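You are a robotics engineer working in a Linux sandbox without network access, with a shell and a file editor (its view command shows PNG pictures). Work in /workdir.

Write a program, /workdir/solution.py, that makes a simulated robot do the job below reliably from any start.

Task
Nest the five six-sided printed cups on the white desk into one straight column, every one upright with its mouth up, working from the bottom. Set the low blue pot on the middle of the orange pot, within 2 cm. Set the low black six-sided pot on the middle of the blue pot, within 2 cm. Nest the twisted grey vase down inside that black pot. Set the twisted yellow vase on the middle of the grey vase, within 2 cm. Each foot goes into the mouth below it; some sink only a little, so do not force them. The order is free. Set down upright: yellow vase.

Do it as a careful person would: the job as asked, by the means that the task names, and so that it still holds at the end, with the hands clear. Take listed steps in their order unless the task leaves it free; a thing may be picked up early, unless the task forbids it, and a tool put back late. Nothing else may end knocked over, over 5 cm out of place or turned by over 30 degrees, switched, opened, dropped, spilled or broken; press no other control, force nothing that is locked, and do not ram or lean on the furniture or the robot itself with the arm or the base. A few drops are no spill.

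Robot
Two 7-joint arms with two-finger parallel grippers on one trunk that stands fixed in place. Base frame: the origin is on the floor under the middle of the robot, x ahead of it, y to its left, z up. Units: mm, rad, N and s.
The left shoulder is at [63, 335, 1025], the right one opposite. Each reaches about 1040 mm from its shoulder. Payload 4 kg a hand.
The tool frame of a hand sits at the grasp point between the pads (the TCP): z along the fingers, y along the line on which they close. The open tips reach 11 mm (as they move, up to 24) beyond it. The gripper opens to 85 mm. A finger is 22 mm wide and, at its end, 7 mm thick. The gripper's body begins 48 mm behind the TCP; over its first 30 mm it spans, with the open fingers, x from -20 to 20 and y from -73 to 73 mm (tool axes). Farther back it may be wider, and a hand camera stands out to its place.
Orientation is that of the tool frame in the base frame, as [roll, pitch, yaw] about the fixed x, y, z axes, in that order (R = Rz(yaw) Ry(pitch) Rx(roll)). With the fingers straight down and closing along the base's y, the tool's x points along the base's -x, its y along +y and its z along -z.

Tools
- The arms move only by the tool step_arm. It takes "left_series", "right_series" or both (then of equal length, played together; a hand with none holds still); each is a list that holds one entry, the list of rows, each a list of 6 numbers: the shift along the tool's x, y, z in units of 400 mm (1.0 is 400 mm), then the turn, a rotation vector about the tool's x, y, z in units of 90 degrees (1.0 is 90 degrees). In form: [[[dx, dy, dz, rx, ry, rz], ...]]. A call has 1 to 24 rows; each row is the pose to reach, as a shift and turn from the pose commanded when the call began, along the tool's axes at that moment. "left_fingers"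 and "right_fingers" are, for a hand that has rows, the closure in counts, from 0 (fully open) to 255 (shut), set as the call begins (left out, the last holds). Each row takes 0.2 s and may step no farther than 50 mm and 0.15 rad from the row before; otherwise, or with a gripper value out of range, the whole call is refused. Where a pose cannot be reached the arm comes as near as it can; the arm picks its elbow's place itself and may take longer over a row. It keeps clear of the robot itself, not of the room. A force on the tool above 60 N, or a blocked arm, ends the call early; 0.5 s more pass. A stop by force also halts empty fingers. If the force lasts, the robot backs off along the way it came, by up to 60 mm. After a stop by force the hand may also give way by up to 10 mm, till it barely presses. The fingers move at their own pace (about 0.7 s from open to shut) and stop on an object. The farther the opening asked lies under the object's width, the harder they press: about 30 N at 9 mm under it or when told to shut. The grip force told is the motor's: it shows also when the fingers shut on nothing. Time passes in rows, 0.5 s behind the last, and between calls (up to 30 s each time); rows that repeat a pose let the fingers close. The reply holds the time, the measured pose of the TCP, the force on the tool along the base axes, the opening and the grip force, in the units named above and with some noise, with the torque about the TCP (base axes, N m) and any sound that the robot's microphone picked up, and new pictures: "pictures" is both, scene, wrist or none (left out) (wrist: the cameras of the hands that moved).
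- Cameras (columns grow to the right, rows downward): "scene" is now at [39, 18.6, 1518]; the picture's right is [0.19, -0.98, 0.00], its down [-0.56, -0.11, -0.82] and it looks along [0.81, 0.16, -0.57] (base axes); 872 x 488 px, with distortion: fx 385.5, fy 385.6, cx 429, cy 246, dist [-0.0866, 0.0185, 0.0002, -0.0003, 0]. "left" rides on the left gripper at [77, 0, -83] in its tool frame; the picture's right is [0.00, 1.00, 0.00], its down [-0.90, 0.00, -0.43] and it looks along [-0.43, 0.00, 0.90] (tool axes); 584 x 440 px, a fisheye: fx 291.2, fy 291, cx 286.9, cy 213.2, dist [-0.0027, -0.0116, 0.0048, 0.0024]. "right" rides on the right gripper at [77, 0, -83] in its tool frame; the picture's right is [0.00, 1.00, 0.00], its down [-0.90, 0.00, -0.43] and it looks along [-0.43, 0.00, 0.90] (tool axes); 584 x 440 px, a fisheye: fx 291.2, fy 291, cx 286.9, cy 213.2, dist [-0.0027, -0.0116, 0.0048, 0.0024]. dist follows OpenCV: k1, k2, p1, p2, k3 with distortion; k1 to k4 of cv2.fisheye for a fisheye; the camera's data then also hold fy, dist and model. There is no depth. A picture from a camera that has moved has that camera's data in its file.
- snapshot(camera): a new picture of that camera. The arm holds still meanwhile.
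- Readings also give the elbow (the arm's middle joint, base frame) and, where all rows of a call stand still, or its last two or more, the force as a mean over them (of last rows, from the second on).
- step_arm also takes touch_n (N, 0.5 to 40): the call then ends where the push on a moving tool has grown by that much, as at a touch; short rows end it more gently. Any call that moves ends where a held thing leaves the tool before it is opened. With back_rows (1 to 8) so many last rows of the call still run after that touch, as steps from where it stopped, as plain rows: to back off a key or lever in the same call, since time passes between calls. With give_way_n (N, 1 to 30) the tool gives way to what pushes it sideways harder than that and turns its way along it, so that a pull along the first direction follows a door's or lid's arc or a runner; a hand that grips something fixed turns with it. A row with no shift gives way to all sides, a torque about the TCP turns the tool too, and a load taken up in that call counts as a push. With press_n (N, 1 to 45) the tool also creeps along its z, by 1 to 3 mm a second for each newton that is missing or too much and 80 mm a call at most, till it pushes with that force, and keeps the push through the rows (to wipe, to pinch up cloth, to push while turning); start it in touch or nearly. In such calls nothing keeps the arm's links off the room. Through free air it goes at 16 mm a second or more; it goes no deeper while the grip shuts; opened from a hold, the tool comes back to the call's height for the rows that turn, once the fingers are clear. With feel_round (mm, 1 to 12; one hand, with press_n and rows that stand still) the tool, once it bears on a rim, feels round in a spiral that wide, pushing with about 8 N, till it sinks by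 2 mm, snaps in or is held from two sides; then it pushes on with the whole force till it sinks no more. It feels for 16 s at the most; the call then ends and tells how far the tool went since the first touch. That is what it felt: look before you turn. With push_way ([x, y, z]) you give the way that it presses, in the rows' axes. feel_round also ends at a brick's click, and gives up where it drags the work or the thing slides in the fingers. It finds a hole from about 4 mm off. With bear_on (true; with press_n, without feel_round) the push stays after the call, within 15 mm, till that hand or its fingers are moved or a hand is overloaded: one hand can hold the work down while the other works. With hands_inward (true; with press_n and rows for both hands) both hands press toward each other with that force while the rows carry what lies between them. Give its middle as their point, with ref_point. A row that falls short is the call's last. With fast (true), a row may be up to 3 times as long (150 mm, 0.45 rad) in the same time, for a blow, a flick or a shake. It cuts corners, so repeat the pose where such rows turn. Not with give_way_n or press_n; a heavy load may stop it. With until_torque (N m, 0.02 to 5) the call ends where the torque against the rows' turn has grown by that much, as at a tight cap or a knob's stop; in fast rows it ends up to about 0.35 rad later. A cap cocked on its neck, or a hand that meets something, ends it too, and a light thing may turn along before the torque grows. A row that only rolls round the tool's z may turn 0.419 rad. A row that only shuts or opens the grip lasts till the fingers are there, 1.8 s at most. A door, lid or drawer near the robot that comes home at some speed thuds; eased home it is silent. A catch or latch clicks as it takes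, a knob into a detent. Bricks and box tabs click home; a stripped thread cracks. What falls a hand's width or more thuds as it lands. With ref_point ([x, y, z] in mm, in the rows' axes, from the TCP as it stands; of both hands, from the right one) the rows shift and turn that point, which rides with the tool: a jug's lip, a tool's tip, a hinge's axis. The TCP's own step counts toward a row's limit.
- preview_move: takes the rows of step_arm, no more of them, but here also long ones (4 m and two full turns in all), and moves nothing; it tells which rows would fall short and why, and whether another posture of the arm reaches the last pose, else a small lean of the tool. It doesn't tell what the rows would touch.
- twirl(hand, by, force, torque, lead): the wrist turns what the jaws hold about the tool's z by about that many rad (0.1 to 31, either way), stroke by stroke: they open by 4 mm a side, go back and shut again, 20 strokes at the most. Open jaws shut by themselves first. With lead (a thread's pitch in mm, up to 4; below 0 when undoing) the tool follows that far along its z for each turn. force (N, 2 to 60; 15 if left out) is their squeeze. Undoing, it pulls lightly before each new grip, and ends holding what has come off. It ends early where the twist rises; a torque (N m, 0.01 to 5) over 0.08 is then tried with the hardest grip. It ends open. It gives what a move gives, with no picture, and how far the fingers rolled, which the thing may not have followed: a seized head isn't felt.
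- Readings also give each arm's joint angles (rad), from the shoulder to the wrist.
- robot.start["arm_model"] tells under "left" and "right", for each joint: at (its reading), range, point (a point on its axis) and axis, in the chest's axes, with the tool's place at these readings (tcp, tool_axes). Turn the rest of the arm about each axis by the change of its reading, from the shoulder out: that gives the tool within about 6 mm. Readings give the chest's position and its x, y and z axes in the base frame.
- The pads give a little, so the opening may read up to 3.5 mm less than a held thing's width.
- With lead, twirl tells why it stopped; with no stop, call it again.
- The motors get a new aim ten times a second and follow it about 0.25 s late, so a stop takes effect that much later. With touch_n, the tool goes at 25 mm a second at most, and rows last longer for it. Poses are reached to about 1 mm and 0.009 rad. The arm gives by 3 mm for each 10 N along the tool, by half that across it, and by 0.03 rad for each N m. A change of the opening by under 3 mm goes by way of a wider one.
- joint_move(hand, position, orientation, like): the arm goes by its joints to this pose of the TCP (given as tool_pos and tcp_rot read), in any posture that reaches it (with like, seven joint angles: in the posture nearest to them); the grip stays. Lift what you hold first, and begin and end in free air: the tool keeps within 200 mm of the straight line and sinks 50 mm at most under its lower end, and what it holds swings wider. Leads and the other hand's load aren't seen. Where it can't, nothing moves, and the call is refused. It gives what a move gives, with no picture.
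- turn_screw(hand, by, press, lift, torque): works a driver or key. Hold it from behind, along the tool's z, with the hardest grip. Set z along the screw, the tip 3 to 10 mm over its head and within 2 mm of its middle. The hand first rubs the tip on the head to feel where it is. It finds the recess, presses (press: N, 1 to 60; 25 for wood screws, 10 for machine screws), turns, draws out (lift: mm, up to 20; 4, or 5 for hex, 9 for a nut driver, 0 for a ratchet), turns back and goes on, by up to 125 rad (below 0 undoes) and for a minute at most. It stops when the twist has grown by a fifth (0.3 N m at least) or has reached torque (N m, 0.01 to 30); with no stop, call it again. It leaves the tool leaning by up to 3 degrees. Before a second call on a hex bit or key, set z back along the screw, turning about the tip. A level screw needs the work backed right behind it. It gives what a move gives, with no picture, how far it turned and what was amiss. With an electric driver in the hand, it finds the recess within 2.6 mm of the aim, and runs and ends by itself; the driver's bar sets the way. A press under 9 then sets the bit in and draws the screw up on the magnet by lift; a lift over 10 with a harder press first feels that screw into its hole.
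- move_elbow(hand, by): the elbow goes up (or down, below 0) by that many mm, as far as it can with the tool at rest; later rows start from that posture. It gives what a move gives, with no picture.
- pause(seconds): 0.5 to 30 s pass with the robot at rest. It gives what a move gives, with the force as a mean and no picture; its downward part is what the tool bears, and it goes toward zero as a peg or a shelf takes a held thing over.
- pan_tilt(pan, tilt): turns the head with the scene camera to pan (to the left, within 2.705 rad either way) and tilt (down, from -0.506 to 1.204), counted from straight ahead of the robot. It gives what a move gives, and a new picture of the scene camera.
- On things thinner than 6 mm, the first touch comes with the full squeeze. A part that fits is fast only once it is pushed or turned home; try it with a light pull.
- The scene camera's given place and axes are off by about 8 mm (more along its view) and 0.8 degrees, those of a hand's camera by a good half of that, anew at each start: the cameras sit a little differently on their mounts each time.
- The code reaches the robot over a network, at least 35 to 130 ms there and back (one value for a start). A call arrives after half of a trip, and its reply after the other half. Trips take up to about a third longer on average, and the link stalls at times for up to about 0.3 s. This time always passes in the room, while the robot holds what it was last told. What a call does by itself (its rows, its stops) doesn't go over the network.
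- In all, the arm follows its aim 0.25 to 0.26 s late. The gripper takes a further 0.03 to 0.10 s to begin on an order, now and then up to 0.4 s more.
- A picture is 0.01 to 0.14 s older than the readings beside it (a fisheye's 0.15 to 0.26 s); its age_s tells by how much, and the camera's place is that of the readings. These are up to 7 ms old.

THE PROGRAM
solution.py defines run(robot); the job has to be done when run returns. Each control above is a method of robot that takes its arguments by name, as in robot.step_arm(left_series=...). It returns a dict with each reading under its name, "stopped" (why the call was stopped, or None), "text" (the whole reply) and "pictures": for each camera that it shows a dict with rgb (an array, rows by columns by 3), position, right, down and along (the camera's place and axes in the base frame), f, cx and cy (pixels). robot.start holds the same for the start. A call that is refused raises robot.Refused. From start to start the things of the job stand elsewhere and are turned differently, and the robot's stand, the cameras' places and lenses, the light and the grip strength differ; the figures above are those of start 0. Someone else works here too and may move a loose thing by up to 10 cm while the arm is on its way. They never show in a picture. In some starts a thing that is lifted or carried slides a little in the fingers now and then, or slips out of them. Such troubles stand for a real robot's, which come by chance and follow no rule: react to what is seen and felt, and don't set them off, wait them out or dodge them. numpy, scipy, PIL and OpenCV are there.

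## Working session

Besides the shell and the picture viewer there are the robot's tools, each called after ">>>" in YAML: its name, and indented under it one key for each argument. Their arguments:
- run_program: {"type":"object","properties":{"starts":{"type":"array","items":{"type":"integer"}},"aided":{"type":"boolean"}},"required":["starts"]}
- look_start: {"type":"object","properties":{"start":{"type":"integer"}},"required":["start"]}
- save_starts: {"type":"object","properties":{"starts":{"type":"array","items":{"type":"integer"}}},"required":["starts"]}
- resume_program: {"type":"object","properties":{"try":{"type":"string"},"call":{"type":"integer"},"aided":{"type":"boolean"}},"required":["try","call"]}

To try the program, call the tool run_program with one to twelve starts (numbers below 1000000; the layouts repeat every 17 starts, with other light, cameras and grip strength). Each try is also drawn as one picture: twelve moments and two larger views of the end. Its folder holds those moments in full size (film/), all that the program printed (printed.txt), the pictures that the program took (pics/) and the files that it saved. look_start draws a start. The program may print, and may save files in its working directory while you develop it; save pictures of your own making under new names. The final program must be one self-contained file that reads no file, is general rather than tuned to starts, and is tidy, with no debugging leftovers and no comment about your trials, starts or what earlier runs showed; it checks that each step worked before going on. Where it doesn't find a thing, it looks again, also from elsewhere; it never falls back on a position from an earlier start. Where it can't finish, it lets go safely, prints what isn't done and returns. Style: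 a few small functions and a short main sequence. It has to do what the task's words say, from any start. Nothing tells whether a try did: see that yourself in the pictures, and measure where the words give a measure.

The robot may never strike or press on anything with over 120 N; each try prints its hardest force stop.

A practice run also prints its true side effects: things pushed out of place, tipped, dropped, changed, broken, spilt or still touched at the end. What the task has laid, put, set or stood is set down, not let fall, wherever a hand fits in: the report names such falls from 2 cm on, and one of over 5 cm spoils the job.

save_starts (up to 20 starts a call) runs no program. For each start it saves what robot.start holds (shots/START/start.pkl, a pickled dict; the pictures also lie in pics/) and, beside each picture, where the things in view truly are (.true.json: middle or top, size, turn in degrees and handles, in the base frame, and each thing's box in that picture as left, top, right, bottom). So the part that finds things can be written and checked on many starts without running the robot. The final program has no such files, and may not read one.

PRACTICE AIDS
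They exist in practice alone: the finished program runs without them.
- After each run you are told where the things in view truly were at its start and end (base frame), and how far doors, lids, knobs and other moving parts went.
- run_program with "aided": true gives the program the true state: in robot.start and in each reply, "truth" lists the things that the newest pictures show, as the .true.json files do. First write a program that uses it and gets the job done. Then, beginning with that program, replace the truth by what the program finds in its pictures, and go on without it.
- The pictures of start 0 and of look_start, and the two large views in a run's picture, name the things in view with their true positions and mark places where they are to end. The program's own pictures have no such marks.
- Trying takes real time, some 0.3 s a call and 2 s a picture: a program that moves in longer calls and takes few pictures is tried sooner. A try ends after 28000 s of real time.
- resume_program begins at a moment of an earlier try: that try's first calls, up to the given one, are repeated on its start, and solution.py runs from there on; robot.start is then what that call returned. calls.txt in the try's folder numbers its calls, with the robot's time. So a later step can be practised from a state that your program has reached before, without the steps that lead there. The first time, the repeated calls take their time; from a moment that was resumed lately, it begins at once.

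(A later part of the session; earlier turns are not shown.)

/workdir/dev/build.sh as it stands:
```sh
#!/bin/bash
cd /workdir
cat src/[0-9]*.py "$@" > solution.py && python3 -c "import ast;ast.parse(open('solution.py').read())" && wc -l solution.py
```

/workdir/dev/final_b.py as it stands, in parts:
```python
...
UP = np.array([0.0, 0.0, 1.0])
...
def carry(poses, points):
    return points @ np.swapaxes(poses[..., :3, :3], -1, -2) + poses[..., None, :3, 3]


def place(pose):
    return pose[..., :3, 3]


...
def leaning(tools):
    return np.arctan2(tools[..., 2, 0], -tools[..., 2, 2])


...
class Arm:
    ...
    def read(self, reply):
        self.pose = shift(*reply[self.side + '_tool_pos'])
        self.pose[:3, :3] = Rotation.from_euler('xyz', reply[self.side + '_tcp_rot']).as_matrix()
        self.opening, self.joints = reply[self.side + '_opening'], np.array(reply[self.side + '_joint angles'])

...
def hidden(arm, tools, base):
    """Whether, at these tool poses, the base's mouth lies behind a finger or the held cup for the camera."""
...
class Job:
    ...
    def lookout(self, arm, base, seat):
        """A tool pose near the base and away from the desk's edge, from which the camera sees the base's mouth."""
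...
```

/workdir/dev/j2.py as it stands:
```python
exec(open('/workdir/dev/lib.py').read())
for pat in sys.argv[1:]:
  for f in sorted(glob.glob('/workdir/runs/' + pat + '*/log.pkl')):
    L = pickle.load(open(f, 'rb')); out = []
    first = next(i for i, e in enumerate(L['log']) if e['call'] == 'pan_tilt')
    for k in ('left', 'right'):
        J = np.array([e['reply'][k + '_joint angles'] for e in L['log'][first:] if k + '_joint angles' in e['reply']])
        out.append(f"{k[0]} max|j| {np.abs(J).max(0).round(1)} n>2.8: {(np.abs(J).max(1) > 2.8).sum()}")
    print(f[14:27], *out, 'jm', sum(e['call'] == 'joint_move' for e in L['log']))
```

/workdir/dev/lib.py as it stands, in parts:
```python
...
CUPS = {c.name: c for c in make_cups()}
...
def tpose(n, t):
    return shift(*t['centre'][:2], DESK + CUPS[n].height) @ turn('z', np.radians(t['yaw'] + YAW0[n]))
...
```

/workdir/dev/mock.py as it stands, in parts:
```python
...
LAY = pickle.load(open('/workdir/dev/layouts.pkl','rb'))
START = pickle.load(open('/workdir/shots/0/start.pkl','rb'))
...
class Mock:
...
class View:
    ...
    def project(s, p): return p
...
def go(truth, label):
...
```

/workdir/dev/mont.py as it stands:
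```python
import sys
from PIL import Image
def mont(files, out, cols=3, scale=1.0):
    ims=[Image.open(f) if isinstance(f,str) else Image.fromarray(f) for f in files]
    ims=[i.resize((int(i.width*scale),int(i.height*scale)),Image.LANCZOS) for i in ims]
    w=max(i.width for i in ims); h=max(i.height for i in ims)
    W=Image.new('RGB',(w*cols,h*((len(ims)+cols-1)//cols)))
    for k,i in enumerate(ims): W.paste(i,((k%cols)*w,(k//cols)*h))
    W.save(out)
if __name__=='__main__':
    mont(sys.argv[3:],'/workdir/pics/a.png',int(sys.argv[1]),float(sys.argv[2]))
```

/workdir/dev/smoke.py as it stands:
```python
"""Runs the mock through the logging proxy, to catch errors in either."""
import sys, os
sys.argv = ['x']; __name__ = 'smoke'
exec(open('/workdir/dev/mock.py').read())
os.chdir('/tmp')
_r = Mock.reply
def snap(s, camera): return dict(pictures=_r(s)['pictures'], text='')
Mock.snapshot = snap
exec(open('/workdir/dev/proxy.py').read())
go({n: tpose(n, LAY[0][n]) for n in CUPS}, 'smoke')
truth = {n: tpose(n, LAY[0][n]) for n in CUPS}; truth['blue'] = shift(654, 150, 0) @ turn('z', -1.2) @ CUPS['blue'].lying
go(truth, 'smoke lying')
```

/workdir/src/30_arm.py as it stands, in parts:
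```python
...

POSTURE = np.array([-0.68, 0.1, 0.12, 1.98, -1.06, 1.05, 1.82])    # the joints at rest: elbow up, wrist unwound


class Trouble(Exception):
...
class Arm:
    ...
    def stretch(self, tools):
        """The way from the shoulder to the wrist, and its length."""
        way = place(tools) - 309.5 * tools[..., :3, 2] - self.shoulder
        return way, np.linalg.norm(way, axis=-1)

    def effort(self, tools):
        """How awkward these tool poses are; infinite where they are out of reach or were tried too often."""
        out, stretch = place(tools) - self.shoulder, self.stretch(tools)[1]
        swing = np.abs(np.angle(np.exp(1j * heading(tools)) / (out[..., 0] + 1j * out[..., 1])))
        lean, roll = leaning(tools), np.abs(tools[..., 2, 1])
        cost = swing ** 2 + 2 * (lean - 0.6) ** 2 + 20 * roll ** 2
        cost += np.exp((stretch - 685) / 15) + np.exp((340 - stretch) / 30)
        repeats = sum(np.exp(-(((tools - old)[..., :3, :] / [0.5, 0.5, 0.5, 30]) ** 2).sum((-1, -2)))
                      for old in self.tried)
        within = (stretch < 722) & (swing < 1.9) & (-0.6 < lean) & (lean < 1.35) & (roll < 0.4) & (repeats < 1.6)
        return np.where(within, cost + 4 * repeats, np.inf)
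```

View /workdir/pics/w2.png

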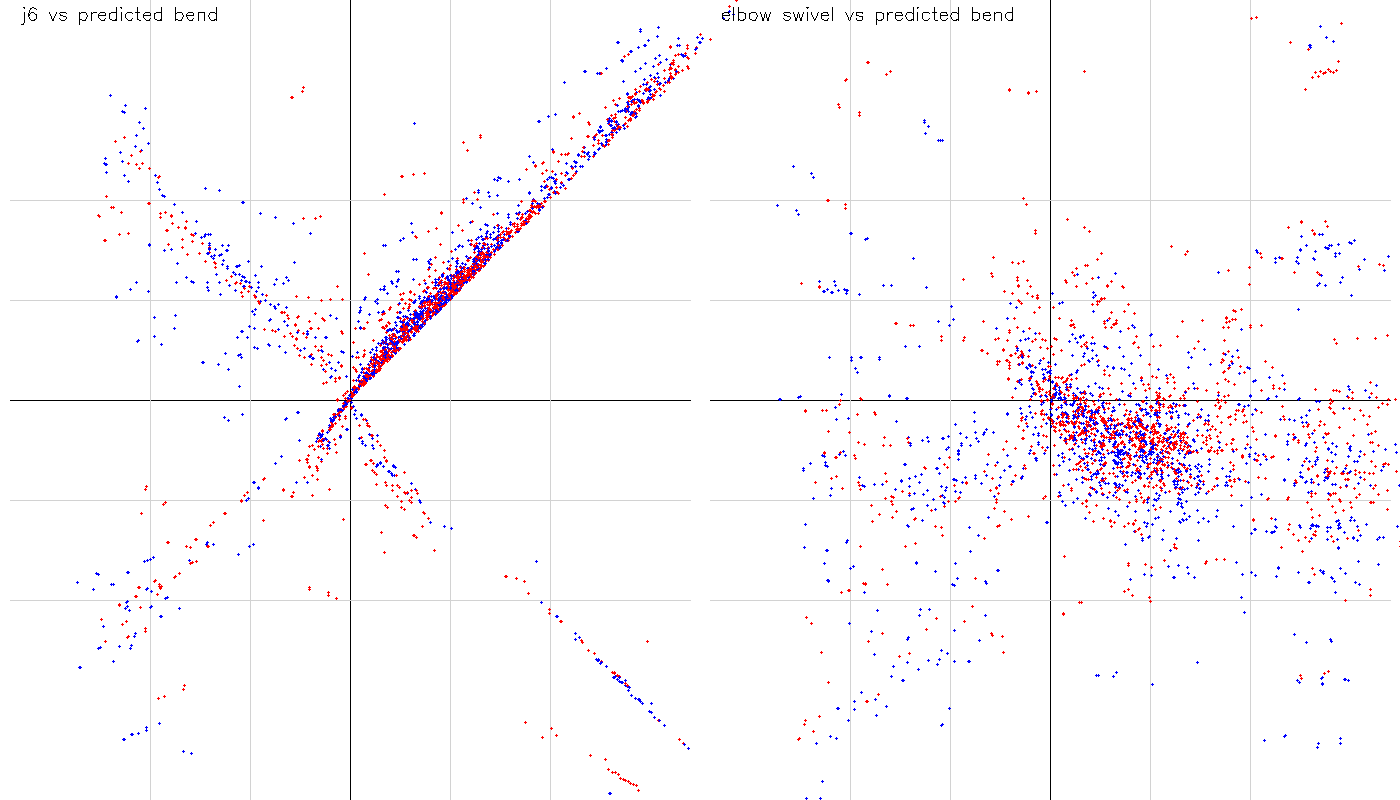

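```bash
cd /workdir && tail -22 dev/mock.py; cat dev/m2.py; cat dev/lib.py | head -40
```

```text
    buf = io.StringIO()
    with contextlib.redirect_stdout(buf): run(M)
    label += ' ' + ';'.join(sorted(set(buf.getvalue().splitlines())))
    z = [M.truth[n] for n in CUPS]
    ok = all(np.linalg.norm((place(a)-place(b))[:2]) < 5 and a[2,3] < b[2,3] and tilt(b) < 3 for a, b in zip(z, z[1:]))
    print(label, 'OK' if ok else 'FAIL', M.calls, f'st{M.worst:.0f} {time.time()-t0:.0f}s', ' '.join(a + b for a, b in zip(M.notes[::2], M.notes[1::2]) if ' t0 ' not in a)[:150], len(M.notes)//2)
    return ok
if __name__ == '__main__':
    rng = np.random.default_rng(1)
    for i in range(int(sys.argv[2])):
        T = LAY[i % 17]
        truth = {n: tpose(n, T[n]) for n in CUPS}
        label = str(i)
        if sys.argv[1] != 'plain':
            n = list(CUPS)[1 + i % 4]; c = CUPS[n]
            while True:
                xy = np.array(T['orange']['centre'][:2]) + rng.uniform([-170, -250], [40, 250])
                if xy[0] > 590 and all(np.linalg.norm(xy - T[m]['centre'][:2]) > 95 for m in CUPS if m != n): break
            h = rng.uniform(-np.pi, np.pi)
            truth[n] = shift(*xy, 0) @ turn('z', h) @ (c.lying if sys.argv[1] == 'lying' else c.tipped(np.pi)) @ turn('z', rng.uniform(0, 6))
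            label += f' {n} {xy.round()} h{np.degrees(h):.0f}'
        go(truth, label)
__name__ = 'x'
exec(open('/workdir/dev/mock.py').read())
SV = pickle.load(open('/workdir/dev/surveys.pkl', 'rb'))
EDGE = [580, 630, 585, 540, 578, 590, 645, 580, 585, 640, 635, 525, 578, 532, 637, 543, 583]
src = open('/workdir/dev/top.py').read()
exec(src[src.index('X, Y ='):src.index('def carries')])
ns = {}; exec(open('/workdir/dev/lib.py').read(), ns)
ims = []
_lo = Job.lookout
def lo(self, arm, base, seat):
    T = _lo(self, arm, base, seat); d = place(base.pose) - place(T)
    print(f"   {arm.side[0]} {arm.cup.name:6} D {T[0,3]-self.edge:.0f} (col {base.pose[0,3]-self.edge:.0f}) away {np.hypot(*d[:2]):.0f} swing {np.angle((d[0]+1j*d[1])/np.exp(1j*heading(T))):.1f} ef {arm.effort(T[None])[0]:.1f} up {T[2,3] - (seat @ np.linalg.inv(arm.hold))[2,3] - np.mean(arm.cup.sink) - 18:.0f}{'!!' if hidden(arm, T[None], base)[0] else ''} off {np.degrees(np.arccos((lambda m: m[2]/np.linalg.norm(m))(place(np.linalg.inv(T @ arm.mount) @ base.pose)))):.0f}", end='', file=sys.stderr)
    return T
Job.lookout = lo
_sa = Mock.step_arm
def sa(s, **kw):
    k = 'left' if 'left_series' in kw else 'right'
    if k in s.held: PATH.append(np.r_[place(s.T[k])[None], carry(s.T[k], np.array(kw[k + '_series'][0])[:, :3] * 400)])
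    return _sa(s, **kw)
Mock.step_arm = sa
for i in range(17):
    PATH = []
    front_edge = lambda v: EDGE[i]
    go({n: tpose(n, LAY[i][n]) for n in CUPS}, str(i)); print(file=sys.stderr)
    im = topview(ns['View'](*SV[i][0])).copy()
    for c in PATH: cv2.polylines(im, [np.array([px(p) for p in c])], False, (255, 0, 0), 1)
    cv2.putText(im, f'{i}', (5, 255), 0, 0.6, (0, 255, 0), 2); ims.append(im)
ims += [0 * ims[0]] * (-len(ims) % 3)
cv2.imwrite('/workdir/pics/top2.png', np.vstack([np.hstack(ims[i:i + 3]) for i in range(0, len(ims), 3)])[..., ::-1])
import glob, pickle, json, sys, time
exec(''.join(open(f).read() for f in sorted(glob.glob('/workdir/src/[0-9]*.py'))))
sys.path.insert(0, '/workdir/dev')
from mont import mont
np.set_printoptions(precision=2, suppress=True, linewidth=170)
NAMES = ['blue', 'orange', 'black', 'grey', 'yellow']
CUPS = {c.name: c for c in make_cups()}
YAW0 = dict(blue=0, orange=0, black=0, grey=-3, yellow=4.5)
def tpose(n, t):
    return shift(*t['centre'][:2], DESK + CUPS[n].height) @ turn('z', np.radians(t['yaw'] + YAW0[n]))
def toolpose(e):
    T = np.eye(4); T[:3, :3] = e['R']; T[:3, 3] = e['p']; return T
def overlay(view, cup, pose, size=300):
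    uv = view.project(carry(pose, cup.outline))
    c = (uv.min(0) + uv.max(0)) / 2; h = np.ptp(uv, axis=0).max() / 2 + 12; z = size / 2 / h
    M = np.array([[z, 0, size / 2 - z * c[0]], [0, z, size / 2 - z * c[1]]], float)
    im = cv2.warpAffine((255 * (view.rgb / 255.) ** 0.7).astype('uint8'), M, (size, size), flags=cv2.INTER_CUBIC)
    for p in uv * z + M[:, 2]: cv2.circle(im, tuple(int(v) for v in np.round(p)), 1, (0, 255, 0), -1)
    return im
def rpose(r, side):
    T = shift(*r[side + '_tool_pos']); T[:3, :3] = Rotation.from_euler('xyz', r[side + '_tcp_rot']).as_matrix(); return T
def printed(truth): return [t for t in truth or [] if 'printed' in t['name']]
def survey_views(s):
    L = pickle.load(open(f'/workdir/runs/007_start{s}/log.pkl','rb'))
    out = {}
    for e in L['log']:
        for k, p in e['reply']['pictures'].items():
            if k == 'scene': out[k] = View(p)
            else:
                m0 = np.linalg.inv(rpose(L['start'], k)) @ camera_pose(L['start']['pictures'][k])
                m, sc = fit_fingers(p, m0)
                out[k] = View(p, rpose(L['log'][3]['reply'], k) @ m)
    return out, dict(zip(NAMES, printed(L['log'][-1]['reply']['truth'])))
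def load(pattern):
    return pickle.load(open(sorted(glob.glob('/workdir/runs/' + pattern + '*'))[-1] + '/log.pkl', 'rb'))
def pics(L, lo, hi):
    return [p['rgb'] for e in L['log'][lo-1:hi] for p in e['reply']['pictures'].values()]
```

```bash
cd /workdir && cat > dev/m3.py <<'E'
"""Wrist bend along the planned paths, and where the base's mouth shows at the lookout."""
__name__ = 'x'
exec(open('/workdir/dev/mock.py').read())
EDGE = [580, 630, 585, 540, 578, 590, 645, 580, 585, 640, 635, 525, 578, 532, 637, 543, 583]
def bend_of(side, T):
    S = np.array([63, 334.5 * (1 if side == 'left' else -1), 1025]); way = place(T) - 309.5*T[:3,2] - S; d = np.linalg.norm(way); u = way/d
    up = UP - u*u[2]; up /= np.linalg.norm(up)
    beta = np.arccos(np.clip((d*d + 314.4**2 - 420.8**2)/(2*d*314.4), -1, 1))
    return np.arctan2(-T[:3,2]@(u*np.sin(beta) + up*np.cos(beta)), T[:3,2]@(u*np.cos(beta) - up*np.sin(beta)))
STEP = []
_nest = Job.nest
def nest(job, cup, base):
    STEP.append(dict(cup=cup.name, pick=9, carry=9, st=0)); return _nest(job, cup, base)
Job.nest = nest
_lo = Job.lookout
def lo(self, arm, base, seat):
    T = _lo(self, arm, base, seat)
    v = View0(START['pictures'][arm.side], T @ arm.mount); uv = v.project(carry(base.pose, base.outline[:48]))
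    STEP[-1].update(side=arm.side[0], lean=np.degrees(leaning(T)), top=uv[:, 1].min(), edge=min(uv[:, 0].min(), 584 - uv[:, 0].max()), hid=hidden(arm, T[None], base)[0], D=T[0, 3] - self.edge, away=np.hypot(*(place(base.pose) - place(T))[:2]))
    return T
Job.lookout = lo
ns = {}; exec(open('/workdir/dev/lib.py').read(), ns); View0 = ns['View']
_sa = Mock.step_arm
def sa(s, **kw):
    k = 'left' if 'left_series' in kw else 'right'
    if STEP:
        for r in kw[k + '_series'][0]:
            D = np.eye(4); D[:3,3] = np.array(r[:3])*400; D[:3,:3] = Rotation.from_rotvec(np.array(r[3:])*np.pi/2).as_matrix()
            key = 'carry' if k in s.held else 'pick'
            T = s.T[k] @ D
            STEP[-1][key] = min(STEP[-1][key], bend_of(k, T))
            STEP[-1]['st'] = max(STEP[-1]['st'], np.linalg.norm(place(T) - 309.5*T[:3,2] - [63, 335 if k=='left' else -335, 1025]))
    return _sa(s, **kw)
Mock.step_arm = sa
import io, contextlib
def case(i):
    global front_edge
    front_edge = lambda v: EDGE[i]
    STEP.clear()
    with contextlib.redirect_stdout(io.StringIO()): ok = go({n: tpose(n, LAY[i][n]) for n in CUPS}, str(i))
    return ok, list(STEP)
allsteps = []
for i in range(17):
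    ok, steps = case(i); allsteps += steps
    if len(sys.argv) > 1: print(f'{i:2}', ok, ' | '.join(f"{s['side']} L{s['lean']:.0f} b{s['pick']:5.2f} {s['carry']:5.2f} top{s['top']:4.0f}{'!' * s['hid']} D{s['D']:3.0f}" for s in steps))
for k in ('lean', 'pick', 'carry', 'top', 'edge', 'st', 'D', 'away'): print(k, np.percentile([s[k] for s in allsteps], [0, 10, 25, 50, 75, 100]).round(2))
print('steps', len(allsteps), 'with bend < 0.15:', sum(min(s['pick'], s['carry']) < 0.15 for s in allsteps), 'hidden', sum(s['hid'] for s in allsteps))
E
python3 dev/m3.py v
```

```text
Traceback (most recent call last):
  File "/workdir/dev/m3.py", line 45, in <module>
    if len(sys.argv) > 1: print(f'{i:2}', ok, ' | '.join(f"{s['side']} L{s['lean']:.0f} b{s['pick']:5.2f} {s['carry']:5.2f} top{s['top']:4.0f}{'!' * s['hid']} D{s['D']:3.0f}" for s in steps))
                                              ~~~~~~~~~~^^^^^^^^^^^^^^^^^^^^^^^^^^^^^^^^^^^^^^^^^^^^^^^^^^^^^^^^^^^^^^^^^^^^^^^^^^^^^^^^^^^^^^^^^^^^^^^^^^^^^^^^^^^^^^^^^^^^^^^^^^^^^^^^^^^^^^
  File "/workdir/dev/m3.py", line 45, in <genexpr>
    if len(sys.argv) > 1: print(f'{i:2}', ok, ' | '.join(f"{s['side']} L{s['lean']:.0f} b{s['pick']:5.2f} {s['carry']:5.2f} top{s['top']:4.0f}{'!' * s['hid']} D{s['D']:3.0f}" for s in steps))
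                                                                                                                                               ~~~~^~~~~~~~~~
TypeError: can't multiply sequence by non-int of type 'numpy.bool'
```

```bash
cd /workdir && sed -i "s/'!' \* s\['hid'\]/'!' * int(s['hid'])/" dev/m3.py && python3 dev/m3.py v
```

```text
 0 True l L45 b-0.23 -0.20 top  96 D108 | r L35 b-0.03  0.01 top  90 D166 | l L45 b-0.16 -0.13 top 141 D192 | l L45 b 0.07  0.10 top 157 D182
 1 True l L45 b 0.10 -0.12 top 147 D127 | r L35 b 0.04 -0.05 top 129 D120 | l L45 b-0.15 -0.12 top 160 D144 | l L55 b 0.03 -0.10 top 188 D146
 2 True l L35 b 0.22 -0.14 top 128 D123 | r L35 b 0.02 -0.13 top 123 D116 | l L35 b 0.04  0.08 top 151 D118 | l L45 b 0.23 -0.04 top 175 D109
 3 True l L25 b 0.15  0.05 top  97 D 89 | r L35 b-0.02 -0.17 top 100 D116 | l L25 b 0.30  0.33 top 104 D113 | l L25 b 0.47  0.54 top 130 D106
 4 True l L35 b 0.23  0.02 top 128 D151 | r L35 b 0.01 -0.08 top 134 D123 | l L35 b 0.08  0.11 top 154 D149 | r L35 b 0.42  0.25 top 165 D152
 5 True l L35 b-0.03 -0.22 top 119 D117 | r L35 b-0.08 -0.07 top 108 D109 | l L35 b 0.06  0.09 top 152 D114 | l L45 b 0.27 -0.10 top 175 D107
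 6 True r L55 b-0.26 -0.36 top 161 D117 | r L55 b-0.59 -0.56 top 136 D170 | l L55 b-0.36 -0.33 top 159 D205 | l L55 b-0.15 -0.12 top 167 D173
 7 True l L45 b-0.27 -0.23 top  97 D134 | r L35 b-0.09 -0.05 top  94 D164 | l L45 b-0.15 -0.12 top 142 D186 | l L45 b 0.04  0.07 top 156 D177
 8 True l L45 b 0.02 -0.27 top 148 D143 | r L35 b-0.12 -0.19 top 132 D101 | l L35 b 0.26  0.29 top 154 D 93 | l L45 b 0.19  0.09 top 176 D124
 9 True r L35 b 0.21  0.09 top  93 D112 | r L45 b-0.15 -0.15 top 152 D188 | r L45 b 0.14  0.00 top 162 D127 | l L65 b-0.35 -0.35 top 183 D174
10 True l L35 b 0.15  0.07 top 133 D107 | r L35 b 0.15 -0.08 top 132 D104 | l L35 b 0.34  0.33 top 136 D112 | l L55 b 0.07 -0.25 top 187 D152
11 True l L35 b 0.03  0.06 top  90 D167 | r L35 b-0.06 -0.03 top  90 D159 | l L35 b 0.04  0.08 top 126 D192 | l L45 b-0.21 -0.17 top 159 D208
12 True l L35 b 0.22  0.03 top 128 D127 | r L35 b 0.02 -0.17 top 128 D109 | l L35 b 0.19  0.22 top 151 D124 | l L45 b 0.12  0.07 top 175 D144
13 True l L35 b 0.01 -0.22 top 115 D121 | r L35 b-0.07 -0.21 top 125 D118 | l L35 b 0.06  0.10 top 144 D128 | l L35 b 0.39  0.26 top 166 D124
14 True l L45 b-0.10 -0.56 top 153 D133 | r L35 b 0.03  0.06 top 110 D100 | l L35 b 0.19  0.12 top 155 D 90 | r L55 b 0.00 -0.30 top 188 D105
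15 True l L35 b 0.22 -0.14 top 128 D153 | r L25 b 0.21  0.16 top 121 D112 | l L35 b 0.04  0.08 top 153 D121 | l L35 b 0.25  0.28 top 164 D113
16 True r L35 b 0.16  0.04 top  90 D136 | r L35 b 0.13  0.11 top 129 D180 | l L45 b-0.10 -0.07 top 144 D162 | l L45 b 0.30  0.13 top 159 D187
lean [25. 35. 35. 35. 45. 65.]
pick [-0.59 -0.17 -0.07  0.04  0.19  0.47]
carry [-0.56 -0.26 -0.16 -0.05  0.09  0.54]
top [ 89.92  96.53 124.68 141.23 158.52 188.  ]
edge [ 82.89 111.89 123.23 146.99 169.39 238.3 ]
st [543.3  564.96 620.08 647.77 657.08 691.46]
D [ 88.89 105.71 112.7  125.49 159.48 208.16]
away [ 90. 100. 100. 120. 130. 180.]
steps 68 with bend < 0.15: 59 hidden 0
```

```bash
cd /workdir && cp -r src dev/src_b && python3 - <<'E'
from dev.sub import sub
sub('src/30_arm.py',
("""# the joints at rest: elbow up, wrist unwound
""", """# the joints at rest: elbow up, wrist unwound
UPPER_ARM, FOREARM, WRIST_TO_TOOL = 420.8, 314.4, 309.5
"""),
("place(tools) - 309.5 * tools", "place(tools) - WRIST_TO_TOOL * tools"),
("""    def effort(self, tools):
""", """    def forearm(self, tools):
        \"\"\"How far the forearm leans from straight down, with the elbow up.\"\"\"
        way, length = self.stretch(tools)
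        inner = np.arccos(np.clip((length ** 2 + FOREARM ** 2 - UPPER_ARM ** 2) / (2 * length * FOREARM), -1, 1))
        return np.arccos(-way[..., 2] / length) - inner

    def effort(self, tools):
"""),
("""        cost += np.exp((stretch - 685) / 15) + np.exp((340 - stretch) / 30)
""", """        cost += np.exp((stretch - 700) / 12) + np.exp((340 - stretch) / 30)
        bend = self.forearm(tools) - lean * np.cos(swing)
        cost += 2 / (1 + np.exp((bend - 0.35) / 0.12))           # a straight wrist tends to flip over
"""))
E
python3 dev/m3.py v
```

```text
 0 True r L25 b 0.36  0.36 top  93 D136 | r L25 b 0.44  0.46 top  92 D181 | l L35 b 0.35  0.41 top 112 D168 | r L35 b 0.33  0.41 top 167 D139
 1 True l L35 b 0.26  0.22 top  98 D125 | r L15 b 0.55  0.63 top  97 D119 | l L45 b 0.27  0.20 top 160 D150 | r L35 b 0.36  0.28 top 164 D137
 2 True l L25 b 0.38  0.20 top 111 D118 | r L15 b 0.56  0.54 top  82 D111 | l L15 b 0.55  0.73 top  72 D101 | l L35 b 0.35  0.29 top 165 D110
 3 True l L15 b 0.47  0.38 top  72 D 89 | r L15 b 0.53  0.50 top  48 D116 | l L15 b 0.58  0.65 top  76 D113 | l L25 b 0.44  0.52 top 130 D111
 4 True l L25 b 0.37  0.37 top 111 D149 | r L15 b 0.55  0.59 top 102 D123 | l L25 b 0.40  0.63 top 109 D120 | r L35 b 0.42  0.25 top 165 D152
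 5 True l L15 b 0.50  0.47 top  79 D112 | r L15 b 0.51  0.60 top  65 D106 | l L15 b 0.54  0.74 top  70 D 99 | r L35 b 0.37  0.25 top 165 D108
 6 True r L45 b 0.06 -0.03 top 102 D126 | r L45 b 0.18  0.06 top 103 D193 | l L45 b 0.28  0.23 top 141 D197 | l L55 b 0.17 -0.04 top 145 D187
 7 True l L35 b 0.29  0.16 top  90 D170 | l L35 b 0.23  0.25 top  91 D139 | l L35 b 0.34  0.42 top 127 D206 | l L45 b 0.36  0.18 top 142 D196
 8 True l L35 b 0.27  0.14 top  99 D113 | r L15 b 0.56  0.51 top  96 D111 | l L35 b 0.29  0.38 top 142 D125 | l L35 b 0.38  0.44 top 146 D124
 9 True r L35 b 0.20  0.23 top  91 D122 | r L35 b 0.37  0.20 top 102 D176 | r L35 b 0.31  0.35 top 152 D145 | r L45 b 0.15  0.12 top 156 D173
10 True l L25 b 0.36  0.43 top 108 D107 | r L15 b 0.54  0.59 top 101 D 99 | l L35 b 0.34  0.33 top 150 D107 | r L35 b 0.37  0.25 top 167 D101
11 True r L25 b 0.37  0.28 top  97 D158 | r L25 b 0.35  0.40 top  73 D174 | l L35 b 0.32  0.36 top 129 D204 | r L35 b 0.31  0.34 top 165 D163
12 True l L25 b 0.36  0.38 top 110 D124 | r L15 b 0.55  0.51 top  96 D106 | l L25 b 0.44  0.55 top 133 D 94 | l L35 b 0.41  0.41 top 165 D115
13 True l L15 b 0.47  0.46 top  65 D121 | r L15 b 0.58  0.46 top  75 D118 | l L15 b 0.57  0.75 top  66 D113 | l L25 b 0.50  0.58 top 122 D107
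14 True l L35 b 0.32  0.48 top 139 D120 | r L25 b 0.42  0.45 top  78 D102 | l L15 b 0.57  0.78 top 104 D 87 | r L45 b 0.20  0.28 top 175 D107
15 True l L25 b 0.38  0.21 top 111 D147 | r L15 b 0.53  0.48 top  97 D112 | l L15 b 0.56  0.73 top  91 D125 | l L25 b 0.47  0.62 top 142 D110
16 True r L25 b 0.38  0.35 top  93 D121 | r L25 b 0.41  0.45 top  93 D169 | l L35 b 0.27  0.37 top 129 D180 | l L35 b 0.44  0.48 top 142 D160
lean [15. 15. 15. 25. 35. 55.]
pick [0.06 0.25 0.32 0.38 0.5  0.58]
carry [-0.04  0.19  0.25  0.4   0.51  0.78]
top [ 47.92  72.67  91.5  106.32 141.99 174.51]
edge [ 59.44  99.88 120.52 151.12 168.29 219.59]
st [610.35 644.06 669.85 685.66 698.49 716.63]
D [ 87.21 101.87 110.5  121.46 153.89 206.38]
away [ 90.  90. 100. 100. 120. 160.]
steps 68 with bend < 0.15: 5 hidden 0
```

```bash
cd /workdir && python3 dev/g2.py 204 2>&1 | tail -12 | cut -c1-170; python3 dev/smoke.py | tail -2; dev/build.sh dev/proxy.py; du -sh runs; df -h /workdir | tail -1
```

```text
ok 195 of 204 steps [  0 124  69   2] poor spots 0
10 lay10 blue [735. -49.] h5 gap21 0s r L45 h-5 > D235 y40 t0 L45 h20 sh1.0; the blue cup is out of reach
16 lay16 blue [744.   8.] h22 gap0 0s l L35 h6 > D315 y160 t0 L35 h-10 sh1.0; the blue cup is out of reach
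52 lay1 yellow [831. -99.] h18 gap24 0s the yellow cup is out of reach
61 lay10 yellow [ 812. -177.] h-24 gap15 0s the yellow cup is out of reach
69 lay1 blue [948. -22.] h103 gap32 0s r L35 h22 > D115 y40 t0 L35 h50 sh1.0; the blue cup is out of reach
100 lay15 black [ 628. -176.] h171 gap10 0s the black cup is out of reach
135 lay16 yellow [937. -31.] h-100 gap78 0s the yellow cup is out of reach
170 lay0 grey [885. -27.] h-113 gap13 0s r L35 h26 > D115 y160 t0 L35 h30 sh1.0; the grey cup is out of reach
188 lay1 yellow [ 813. -163.] h-93 gap8 0s the yellow cup is out of reach
smoke  OK 53 st703 2s  4
smoke lying  OK 70 st703 2s l:blu t81 L-6>t0 L75 5
987 solution.py
7.4G	runs
/dev/vda        252G   11G   71G  13% /
```

>>> run_program:
  starts: [510,511,512,513,514,515,516,517,518]
  aided: true

```text
start 510: the program ran to its end; ended at 190 s after 100 calls; force stops 0; side effects: none; picture: runs/039_start510/film.png
truly, at the start (base frame, mm): printed pot middle [650.0, 21.0, 817.0], turned 30.0 degrees; printed pot middle [794.0, -74.0, 817.0], turned -33.0 degrees; printed pot middle [674.0, -270.0, 817.0], turned 1.0 degrees; printed vase middle [735.0, 294.0, 829.0], turned 18.0 degrees; printed vase middle [783.0, 83.0, 843.0], turned 21.0 degrees
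truly, at the end (base frame, mm): printed pot middle [795.0, -73.0, 862.0], turned 43.0 degrees; printed pot middle [795.0, -73.0, 817.0], turned -32.0 degrees; printed pot middle [796.0, -73.0, 906.0], turned -32.0 degrees; printed vase middle [797.0, -74.0, 921.0], turned 44.0 degrees; printed vase middle [798.0, -75.0, 998.0], turned 6.0 degrees

start 511: the program ran to its end; ended at 242 s after 120 calls; force stops 0; side effects: none; picture: runs/039_start511/film.png
truly, at the start (base frame, mm): printed pot middle [850.0, 9.0, 817.0], turned -86.0 degrees; printed pot middle [741.0, -180.0, 817.0], turned -51.0 degrees; printed pot middle [711.0, -331.0, 817.0], turned 61.0 degrees; printed vase middle [728.0, 275.0, 829.0], turned 46.0 degrees; printed vase middle [872.0, -84.0, 843.0], turned -2.0 degrees
truly, at the end (base frame, mm): printed pot middle [741.0, -180.0, 862.0], turned -94.0 degrees; printed pot middle [741.0, -180.0, 817.0], turned -49.0 degrees; printed pot middle [741.0, -179.0, 906.0], turned 70.0 degrees; printed vase middle [741.0, -179.0, 921.0], turned -35.0 degrees; printed vase middle [741.0, -178.0, 996.0], turned 6.0 degrees
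the black cup has moved
the black cup has moved

start 512: the program ran to its end; ended at 202 s after 101 calls; force stops 0; side effects: none; picture: runs/039_start512/film.png
truly, at the start (base frame, mm): printed pot middle [787.0, -26.0, 817.0], turned -98.0 degrees; printed pot middle [650.0, -60.0, 817.0], turned -121.0 degrees; printed pot middle [704.0, -319.0, 817.0], turned -88.0 degrees; printed vase middle [660.0, 228.0, 829.0], turned 19.0 degrees; printed vase middle [852.0, 85.0, 843.0], turned 16.0 degrees
truly, at the end (base frame, mm): printed pot middle [652.0, -59.0, 862.0], turned -104.0 degrees; printed pot middle [652.0, -60.0, 817.0], turned -119.0 degrees; printed pot middle [653.0, -59.0, 906.0], turned -59.0 degrees; printed vase middle [654.0, -59.0, 921.0], turned -12.0 degrees; printed vase middle [654.0, -60.0, 998.0], turned 11.0 degrees

start 513: the program ran to its end; ended at 254 s after 128 calls; force stops 0; side effects: none; picture: runs/039_start513/film.png
truly, at the start (base frame, mm): printed pot middle [599.0, 346.0, 817.0], turned -62.0 degrees; printed pot middle [586.0, 5.0, 817.0], turned 20.0 degrees; printed pot middle [682.0, -278.0, 817.0], turned 144.0 degrees; printed vase middle [616.0, 213.0, 829.0], turned 32.0 degrees; printed vase middle [714.0, 59.0, 843.0], turned -102.0 degrees
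truly, at the end (base frame, mm): printed pot middle [587.0, 6.0, 862.0], turned -84.0 degrees; printed pot middle [587.0, 5.0, 817.0], turned 21.0 degrees; printed pot middle [587.0, 6.0, 906.0], turned 171.0 degrees; printed vase middle [587.0, 6.0, 921.0], turned 35.0 degrees; printed vase middle [587.0, 6.0, 992.0], turned -130.0 degrees
the left arm stopped: stopped in row 11 (left hand): the held thing left the tool; the commanded pose is now the measured one

start 514: the program ran to its end; ended at 224 s after 113 calls; force stops 0; side effects: none; picture: runs/039_start514/film.png
truly, at the start (base frame, mm): printed pot middle [715.0, -10.0, 817.0], turned 169.0 degrees; printed pot middle [703.0, -113.0, 817.0], turned 80.0 degrees; printed pot middle [698.0, -285.0, 817.0], turned 35.0 degrees; printed vase middle [683.0, 328.0, 829.0], turned -69.0 degrees; printed vase middle [864.0, -103.0, 843.0], turned 80.0 degrees
truly, at the end (base frame, mm): printed pot middle [705.0, -114.0, 862.0], turned -174.0 degrees; printed pot middle [705.0, -114.0, 817.0], turned 81.0 degrees; printed pot middle [706.0, -113.0, 906.0], turned 51.0 degrees; printed vase middle [706.0, -113.0, 921.0], turned -84.0 degrees; printed vase middle [706.0, -113.0, 998.0], turned 75.0 degrees
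the grey cup has moved

start 515: the program ran to its end; ended at 218 s after 110 calls; force stops 0; side effects: none; picture: runs/039_start515/film.png
truly, at the start (base frame, mm): printed pot middle [670.0, 228.0, 817.0], turned 41.0 degrees; printed pot middle [648.0, 5.0, 817.0], turned 154.0 degrees; printed pot middle [652.0, -413.0, 817.0], turned -147.0 degrees; printed vase middle [674.0, 398.0, 829.0], turned 103.0 degrees; printed vase middle [834.0, -4.0, 843.0], turned 50.0 degrees
truly, at the end (base frame, mm): printed pot middle [650.0, 3.0, 862.0], turned 21.0 degrees; printed pot middle [650.0, 4.0, 817.0], turned 156.0 degrees; printed pot middle [651.0, 3.0, 906.0], turned -114.0 degrees; printed vase middle [651.0, 3.0, 921.0], turned 83.0 degrees; printed vase middle [651.0, 2.0, 998.0], turned 45.0 degrees
the black cup has moved

start 516: the program ran to its end; ended at 285 s after 131 calls; force stops 0; side effects: none; picture: runs/039_start516/film.png
truly, at the start (base frame, mm): printed pot middle [701.0, 135.0, 817.0], turned 79.0 degrees; printed pot middle [890.0, -13.0, 817.0], turned -77.0 degrees; printed pot middle [714.0, -262.0, 817.0], turned -140.0 degrees; printed vase middle [783.0, 277.0, 829.0], turned 35.0 degrees; printed vase middle [846.0, 105.0, 843.0], turned 52.0 degrees
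truly, at the end (base frame, mm): printed pot middle [890.0, -16.0, 862.0], turned 149.0 degrees; printed pot middle [890.0, -16.0, 817.0], turned -76.0 degrees; printed pot middle [891.0, -17.0, 906.0], turned 164.0 degrees; printed vase middle [891.0, -18.0, 921.0], turned -30.0 degrees; printed vase middle [892.0, -19.0, 998.0], turned 81.0 degrees
the blue cup has moved
the blue cup has moved

start 517: the program ran to its end; ended at 190 s after 101 calls; force stops 0; side effects: none; picture: runs/039_start517/film.png
truly, at the start (base frame, mm): printed pot middle [644.0, 29.0, 817.0], turned 12.0 degrees; printed pot middle [818.0, -24.0, 817.0], turned 45.0 degrees; printed pot middle [648.0, -313.0, 817.0], turned 176.0 degrees; printed vase middle [746.0, 298.0, 829.0], turned -176.0 degrees; printed vase middle [776.0, 152.0, 843.0], turned 10.0 degrees
truly, at the end (base frame, mm): printed pot middle [820.0, -24.0, 862.0], turned 61.0 degrees; printed pot middle [819.0, -24.0, 817.0], turned 46.0 degrees; printed pot middle [821.0, -24.0, 906.0], turned -164.0 degrees; printed vase middle [821.0, -24.0, 921.0], turned -147.0 degrees; printed vase middle [821.0, -24.0, 998.0], turned -65.0 degrees

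start 518: the program ran to its end; ended at 464 s after 242 calls; force stops 0; side effects: g printed vase tipped; g printed vase on the floor; picture: runs/039_start518/film.png
truly, at the start (base frame, mm): printed pot middle [798.0, -82.0, 817.0], turned -33.0 degrees; printed pot middle [661.0, -198.0, 817.0], turned -83.0 degrees; printed pot middle [633.0, -319.0, 817.0], turned -94.0 degrees; printed vase middle [774.0, 246.0, 829.0], turned 65.0 degrees; printed vase middle [848.0, 130.0, 843.0], turned -179.0 degrees
truly, at the end (base frame, mm): printed pot middle [662.0, -198.0, 862.0], turned -97.0 degrees; printed pot middle [662.0, -198.0, 817.0], turned -82.0 degrees; printed pot middle [663.0, -198.0, 906.0], turned -82.0 degrees; printed vase middle [663.0, -198.0, 921.0], turned -95.0 degrees; printed vase middle [713.0, -61.0, 28.0], turned -26.0 degrees
the blue cup has moved
the left arm stopped: stopped in row 14 (left hand): the held thing left the tool; the commanded pose is now the measured one
the left arm stopped: stopped in row 18 (left hand): the held thing left the tool; the commanded pose is now the measured one
the yellow cup is not to be seen
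the yellow cup is not to be seen
not done: the yellow cup is not in the column
```

```bash
cd /workdir && python3 dev/j2.py 039; python3 dev/acc.py 039 | tail -12; python3 dev/slips.py 0; cat dev/slips.py; python3 dev/ev.py 039_start518 | sed -n '/col 4/,$p' | head -30 | cut -c1-170
```

```text
039_start510/ l max|j| [0.8 1.  0.8 2.  1.1 1.2 1.9] n>2.8: 0 r max|j| [1.  1.  0.7 2.  1.1 1.1 1.9] n>2.8: 0 jm 0
039_start511/ l max|j| [1.9 1.2 1.5 2.  1.1 1.1 1.8] n>2.8: 0 r max|j| [0.9 1.1 0.8 2.  1.1 1.2 1.8] n>2.8: 0 jm 1
039_start512/ l max|j| [1.  1.1 1.2 2.  1.2 1.5 1.9] n>2.8: 0 r max|j| [0.7 0.8 0.7 2.  1.1 1.2 1.9] n>2.8: 0 jm 1
039_start513/ l max|j| [1.2 0.9 1.5 2.  1.1 1.4 1.9] n>2.8: 0 r max|j| [0.8 0.8 0.6 2.  1.1 1.1 1.9] n>2.8: 0 jm 1
039_start514/ l max|j| [0.8 1.  1.  2.  1.1 1.2 1.9] n>2.8: 0 r max|j| [1.4 1.  0.7 2.  1.1 1.2 1.8] n>2.8: 0 jm 0
039_start515/ l max|j| [0.9 0.8 0.9 2.  1.1 1.4 1.9] n>2.8: 0 r max|j| [1.2 1.1 1.3 2.  1.2 1.3 1.9] n>2.8: 0 jm 2
039_start516/ l max|j| [1.  1.2 1.3 2.  1.1 1.1 1.8] n>2.8: 0 r max|j| [1.9 1.3 1.7 2.  1.1 1.5 2. ] n>2.8: 0 jm 2
039_start517/ l max|j| [1.  1.2 1.3 2.  1.1 1.2 1.9] n>2.8: 0 r max|j| [0.8 0.1 0.  2.  1.  1.  1.8] n>2.8: 0 jm 0
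039_start518/ l max|j| [1.3 1.2 1.2 2.  1.6 1.6 3.1] n>2.8: 4 r max|j| [1.5 0.8 0.8 2.  1.1 1.2 1.8] n>2.8: 0 jm 2
0 22 14 fw/side/z rms [1.44 0.82 0.94] max [3.02 1.76 1.83] score 0.6 0.79 base only [1.43 0.65]
22 30 17 fw/side/z rms [0.77 0.95 0.53] max [1.68 2.21 1.29] score 0.72 0.88 base only [0.8  0.71]
30 38 3 fw/side/z rms [0.59 0.53 0.88] max [1.01 0.69 1.32] score 0.9 0.91 base only [1.04 0.37]
38 60 2 fw/side/z rms [0.09 1.09 0.81] max [0.13 1.54 1.  ] score 0.91 0.93 base only [0.94 0.91]
012_start201 47 black move row 9/23 from [ 746. -446.  885.] at [ 724. -299.  916.] foot 81 v [-17. 111.  19.] tilt 1 -> [830.0, -490.0, 824.0] tilt 82 d [ 106. -191.]
013_start206 105 yellow move row 7/15 from [852.  86. 935.] at [ 758.   75. 1005.] foot 119 v [-100.  -12.   62.] tilt 1 -> [889.0, 73.0, 846.0] tilt 39 d [130.  -2.]
014_start210 87 black move row 11/11 from [ 779. -212.  882.] at [748. -60. 960.] foot 125 v [0. 0. 0.] tilt 0 -> [782.0, -70.0, 817.0] tilt 0 d [ 34. -10.]
017_start214 49 black move row 11/11 from [ 809. -298.  875.] at [ 668. -238.  954.] foot 119 v [0. 0. 0.] tilt 1 -> [707.0, -246.0, 817.0] tilt 0 d [39. -8.]
017_start215 87 yellow move row 8/19 from [688. 226. 926.] at [671. 103. 988.] foot 102 v [ -14. -111.   46.] tilt 0 -> [722.0, 248.0, 818.0] tilt 86 d [ 51. 145.]
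017_start215 126 yellow move row 18/21 from [760. 400. 927.] at [ 663.   54. 1061.] foot 175 v [ -31. -113.   41.] tilt 0 -> [695.0, 132.0, 843.0] tilt 0 d [32. 78.]
018_start221 63 grey move row 11/17 from [734. 294. 907.] at [711. 116. 983.] foot 125 v [ -16. -111.   44.] tilt 1 -> [719.0, 253.0, 829.0] tilt 0 d [  8. 137.]
020_start242 17 yellow move row 15/18 from [ 862. -105.  928.] at [ 726. -356.  900.] foot 14 v [ -58. -107.    0.] tilt 1 
020_start242 52 blue move row 8/24 from [848.  34. 861.] at [814. -86. 887.] foot 53 v [ -35. -115.    0.] tilt 82 -> [866.0, 6.0, 817.0] tilt 0 d [52. 92.]
020_start242 127 grey move row 8/19 from [682. 328. 908.] at [669. 207. 957.] foot 99 v [ -14. -114.   38.] tilt 1 -> [398.0, 182.0, 28.0] tilt 84 d [-271.  -25.]
020_start244 78 blue move row 13/17 from [720. 277. 872.] at [739.  40. 902.] foot 68 v [   9. -117.   12.] tilt 0 -> [740.0, 134.0, 817.0] tilt 0 d [ 1. 94.]
020_start244 170 grey move row 14/24 from [ 719. -483.  906.] at [ 735. -223.  974.] foot 116 v [  7. 111.  27.] tilt 1 -> [704.0, -290.0, 818.0] tilt 84 d [-31. -67.]
021_start252 33 grey move row 10/24 from [741. 268. 907.] at [765. 262. 899.] foot 41 v [18. -6. -7.] tilt 0 -> [763.0, 323.0, 818.0] tilt 84 d [-2. 60.]
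031_start110 47 black move row 4/4 from [ 660. -223.  837.] at [ 659. -224.  878.] foot 43 v [0. 0. 0.] tilt 1 -> [683.0, -235.0, 817.0] tilt 0 d [ 24. -11.]
031_start111 102 yellow move row 12/13 from [886.   0. 926.] at [ 770.  -43. 1077.] foot 191 v [0. 0. 0.] tilt 1 -> [874.0, 90.0, 818.0] tilt 86 d [104. 133.]
031_start315 101 yellow move row 4/4 from [853.  -3. 885.] at [853.  -2. 926.] foot 40 v [0. 0. 0.] tilt 0 -> [859.0, -6.0, 843.0] tilt 0 d [ 6. -4.]
031_start316 38 black move row 4/4 from [ 754. -336.  836.] at [ 753. -336.  876.] foot 41 v [0. 0. 0.] tilt 0 -> [776.0, -337.0, 817.0] tilt 0 d [23. -1.]
032_start261 134 grey move row 6/17 from [ 868. -143.  860.] at [ 839. -146.  970.] foot 112 v [-109.  -21.   -0.] tilt 85 -> [894.0, -136.0, 818.0] tilt 84 d [55. 10.]
032_start262 212 yellow move row 13/21 from [699. 480. 927.] at [ 747.  271. 1014.] foot 128 v [  24. -107.   41.] tilt 0 -> [795.0, 278.0, 818.0] tilt 86 d [48.  7.]
032_start263 30 yellow move row 4/4 from [846. 130. 886.] at [846. 130. 925.] foot 39 v [0. 0. 0.] tilt 1 -> [922.0, 126.0, 818.0] tilt 86 d [76. -4.]
032_start263 123 grey move row 21/21 from [787. 338. 906.] at [ 708.  -66. 1028.] foot 170 v [0. 0. 0.] tilt 1 -> [770.0, -110.0, 818.0] tilt 84 d [ 62. -44.]
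032_start264 87 grey move row 7/11 from [748. 122. 905.] at [790.  46. 989.] foot 131 v [  0. -88.  76.] tilt 1 -> [767.0, 140.0, 829.0] tilt 0 d [-23.  94.]
032_start264 178 yellow move row 4/4 from [787.  78. 887.] at [787.  79. 927.] foot 41 v [0. 0. 0.] tilt 0 -> [792.0, 79.0, 843.0] tilt 0 d [5. 0.]
032_start266 132 yellow move row 12/13 from [688. 228. 927.] at [ 715.   62. 1075.] foot 189 v [0. 0. 0.] tilt 0 -> [732.0, 121.0, 843.0] tilt 0 d [17. 59.]
034_start263 57 blue move row 16/16 from [683. 164. 863.] at [661.  81. 880.] foot 45 v [0. 0. 0.] tilt 82 -> [664.0, 103.0, 817.0] tilt 0 d [ 3. 22.]
034_start263 78 blue move row 9/13 from [665. 105. 876.] at [744. -19. 897.] foot 63 v [-62. -97.  16.] tilt 1 -> [806.0, 78.0, 824.0] tilt 82 d [62. 97.]
034_start272 80 black move row 10/21 from [ 705. -469.  865.] at [ 724. -405.  872.] foot 38 v [-0. 42.  4.] tilt 82 -> [728.0, -446.0, 823.0] tilt 82 d [  4. -41.]
034_start272 171 grey move row 9/22 from [658. 110. 860.] at [684.  81. 924.] foot 66 v [ 28. -30.  12.] tilt 85 -> [676.0, -41.0, 818.0] tilt 84 d [  -8. -122.]
034_start274 191 grey move row 13/13 from [ 749. -404.  906.] at [ 720. -191. 1027.] foot 169 v [0. 0. 0.] tilt 0 -> [713.0, -21.0, 817.0] tilt 84 d [ -7. 170.]
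034_start274 211 grey move row 15/23 from [718.   3. 861.] at [756.  70. 929.] foot 71 v [-51.  37.  27.] tilt 84 -> [210.0, 168.0, 28.0] tilt 84 d [-546.   98.]
039_start513 70 grey move row 11/11 from [616. 213. 908.] at [ 646.  114. 1030.] foot 172 v [0. 0. 0.] tilt 0 -> [741.0, 167.0, 829.0] tilt 0 d [96. 53.]
039_start518 71 grey move row 14/19 from [774. 246. 906.] at [744.  10. 999.] foot 141 v [  -0. -108.   39.] tilt 0 -> [653.0, 123.0, 818.0] tilt 84 d [-91. 113.]
039_start518 133 yellow move row 18/18 from [847. 130. 928.] at [ 676.  -97. 1076.] foot 190 v [0. 0. 0.] tilt 0 -> [713.0, -61.0, 28.0] tilt 86 d [37. 36.]
exec(open('/workdir/dev/lib.py').read())
for f in sorted(glob.glob('/workdir/runs/' + (sys.argv[1] if len(sys.argv) > 1 else '0[12]') + '*/log.pkl')):
    L = pickle.load(open(f, 'rb'))
    if 'ev' not in L: continue
    log = L['log']
    for i, e in enumerate(log):
        r = e['reply']
        if r.get('stopped') and 'left the tool' in r['stopped']:
            side = 'left' if 'left_series' in e['kw'] else 'right'
            held = [v for v in L['ev'] if v[2] == 'spot' and v[0] <= i and v[3] in ('see_held', 'check')]
            if not held: continue
            n = held[-1][4]; cup = CUPS[n]
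            prev = [x['reply'] for x in log[:i] if side + '_tool_pos' in x['reply']][-1]
            T0, T1 = rpose(prev, side), rpose(r, side)
            rows = np.array(e['kw'][side + '_series'][0]); k = int(r['stopped'].split('row ')[1].split()[0])
            P = carry(T0, rows[:, :3] * 400)
            v = (P[k - 1] - (P[k - 2] if k > 1 else place(T0))) / 0.2
            after = [x['reply']['truth'] for x in log[i:i + 9] if x['call'] == 'pan_tilt' and x['reply'].get('truth')]
            end = ''
            if after:
                c = [t for t in printed(after[0]) if abs(max(t['size']) - max(cup.height, 76)) < 1.5]
                c = min(c, key=lambda t: np.linalg.norm(np.array(t['centre'][:2]) - place(T1)[:2])) if c else None
                if c: end = f"-> {c['centre']} tilt {c['tilt']} d {np.round(np.array(c['centre'][:2]) - place(T1)[:2])}"
            print(f[14:26], i + 1, n, e['fn'][2], f"row {k}/{len(rows)} from {place(T0).round()} at {place(T1).round()} foot {place(T1)[2] + 10 - cup.height - DESK:.0f} v {v.round()} tilt {tilt(held[-1][6]):.0f}", end)
123 255.6 survey col 4 ora[662, -197, 845] blu[662, -197, 890] bla[662, -197, 935] gre[662, -197, 960] yel[849, 128, 896]
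125 261.7 check yellow s0.93 d[-2.3  2.   0.3] tilt0.3 err [-0.7 -0.2  0.3] tt0
127 264.1 check yellow s0.90 d[0.2 0.3 0.6] tilt0.1 err [-0.8  0.1  0.9] tt0
129 267.8 check yellow s0.87 d[-0.4 -0.2  0.4] tilt0.3 err [-1.  -0.1  1.3] tt0
132 271.4 see_held yellow s0.86 d[ 0.1  0.1 -0.4] tilt0.2 err [-0.7  0.3  0.8] tt0
133 276.6 trouble the left arm stopped: stopped in row 18 (left hand): the held thing left the tool; the commanded pose is now the measured one
139 287.9 survey col 4 ora[662, -197, 845] blu[662, -197, 890] bla[662, -197, 935] gre[662, -197, 960] yel[700, -122, 896]
147 299.0 hunt yellow none
151 303.8 hunt yellow none
156 313.9 hunt yellow none
161 323.5 hunt yellow none
166 333.5 hunt yellow none
171 343.1 hunt yellow none
176 351.3 hunt yellow none
181 360.2 hunt yellow none
186 369.0 hunt yellow none
186 369.0 trouble the yellow cup is not to be seen
190 373.9 survey col 4 ora[662, -197, 845] blu[662, -197, 890] bla[662, -197, 935] gre[662, -197, 960] yel[700, -122, 896]
198 385.0 hunt yellow none
202 389.8 hunt yellow none
207 399.3 hunt yellow none
212 409.1 hunt yellow none
217 419.1 hunt yellow none
223 432.6 hunt yellow none
228 441.2 hunt yellow none
233 450.0 hunt yellow none
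238 458.8 hunt yellow none
238 458.8 trouble the yellow cup is not to be seen
242 463.4 survey col 4 ora[662, -197, 845] blu[662, -197, 890] bla[662, -197, 935] gre[662, -197, 960] yel[700, -122, 896]
```

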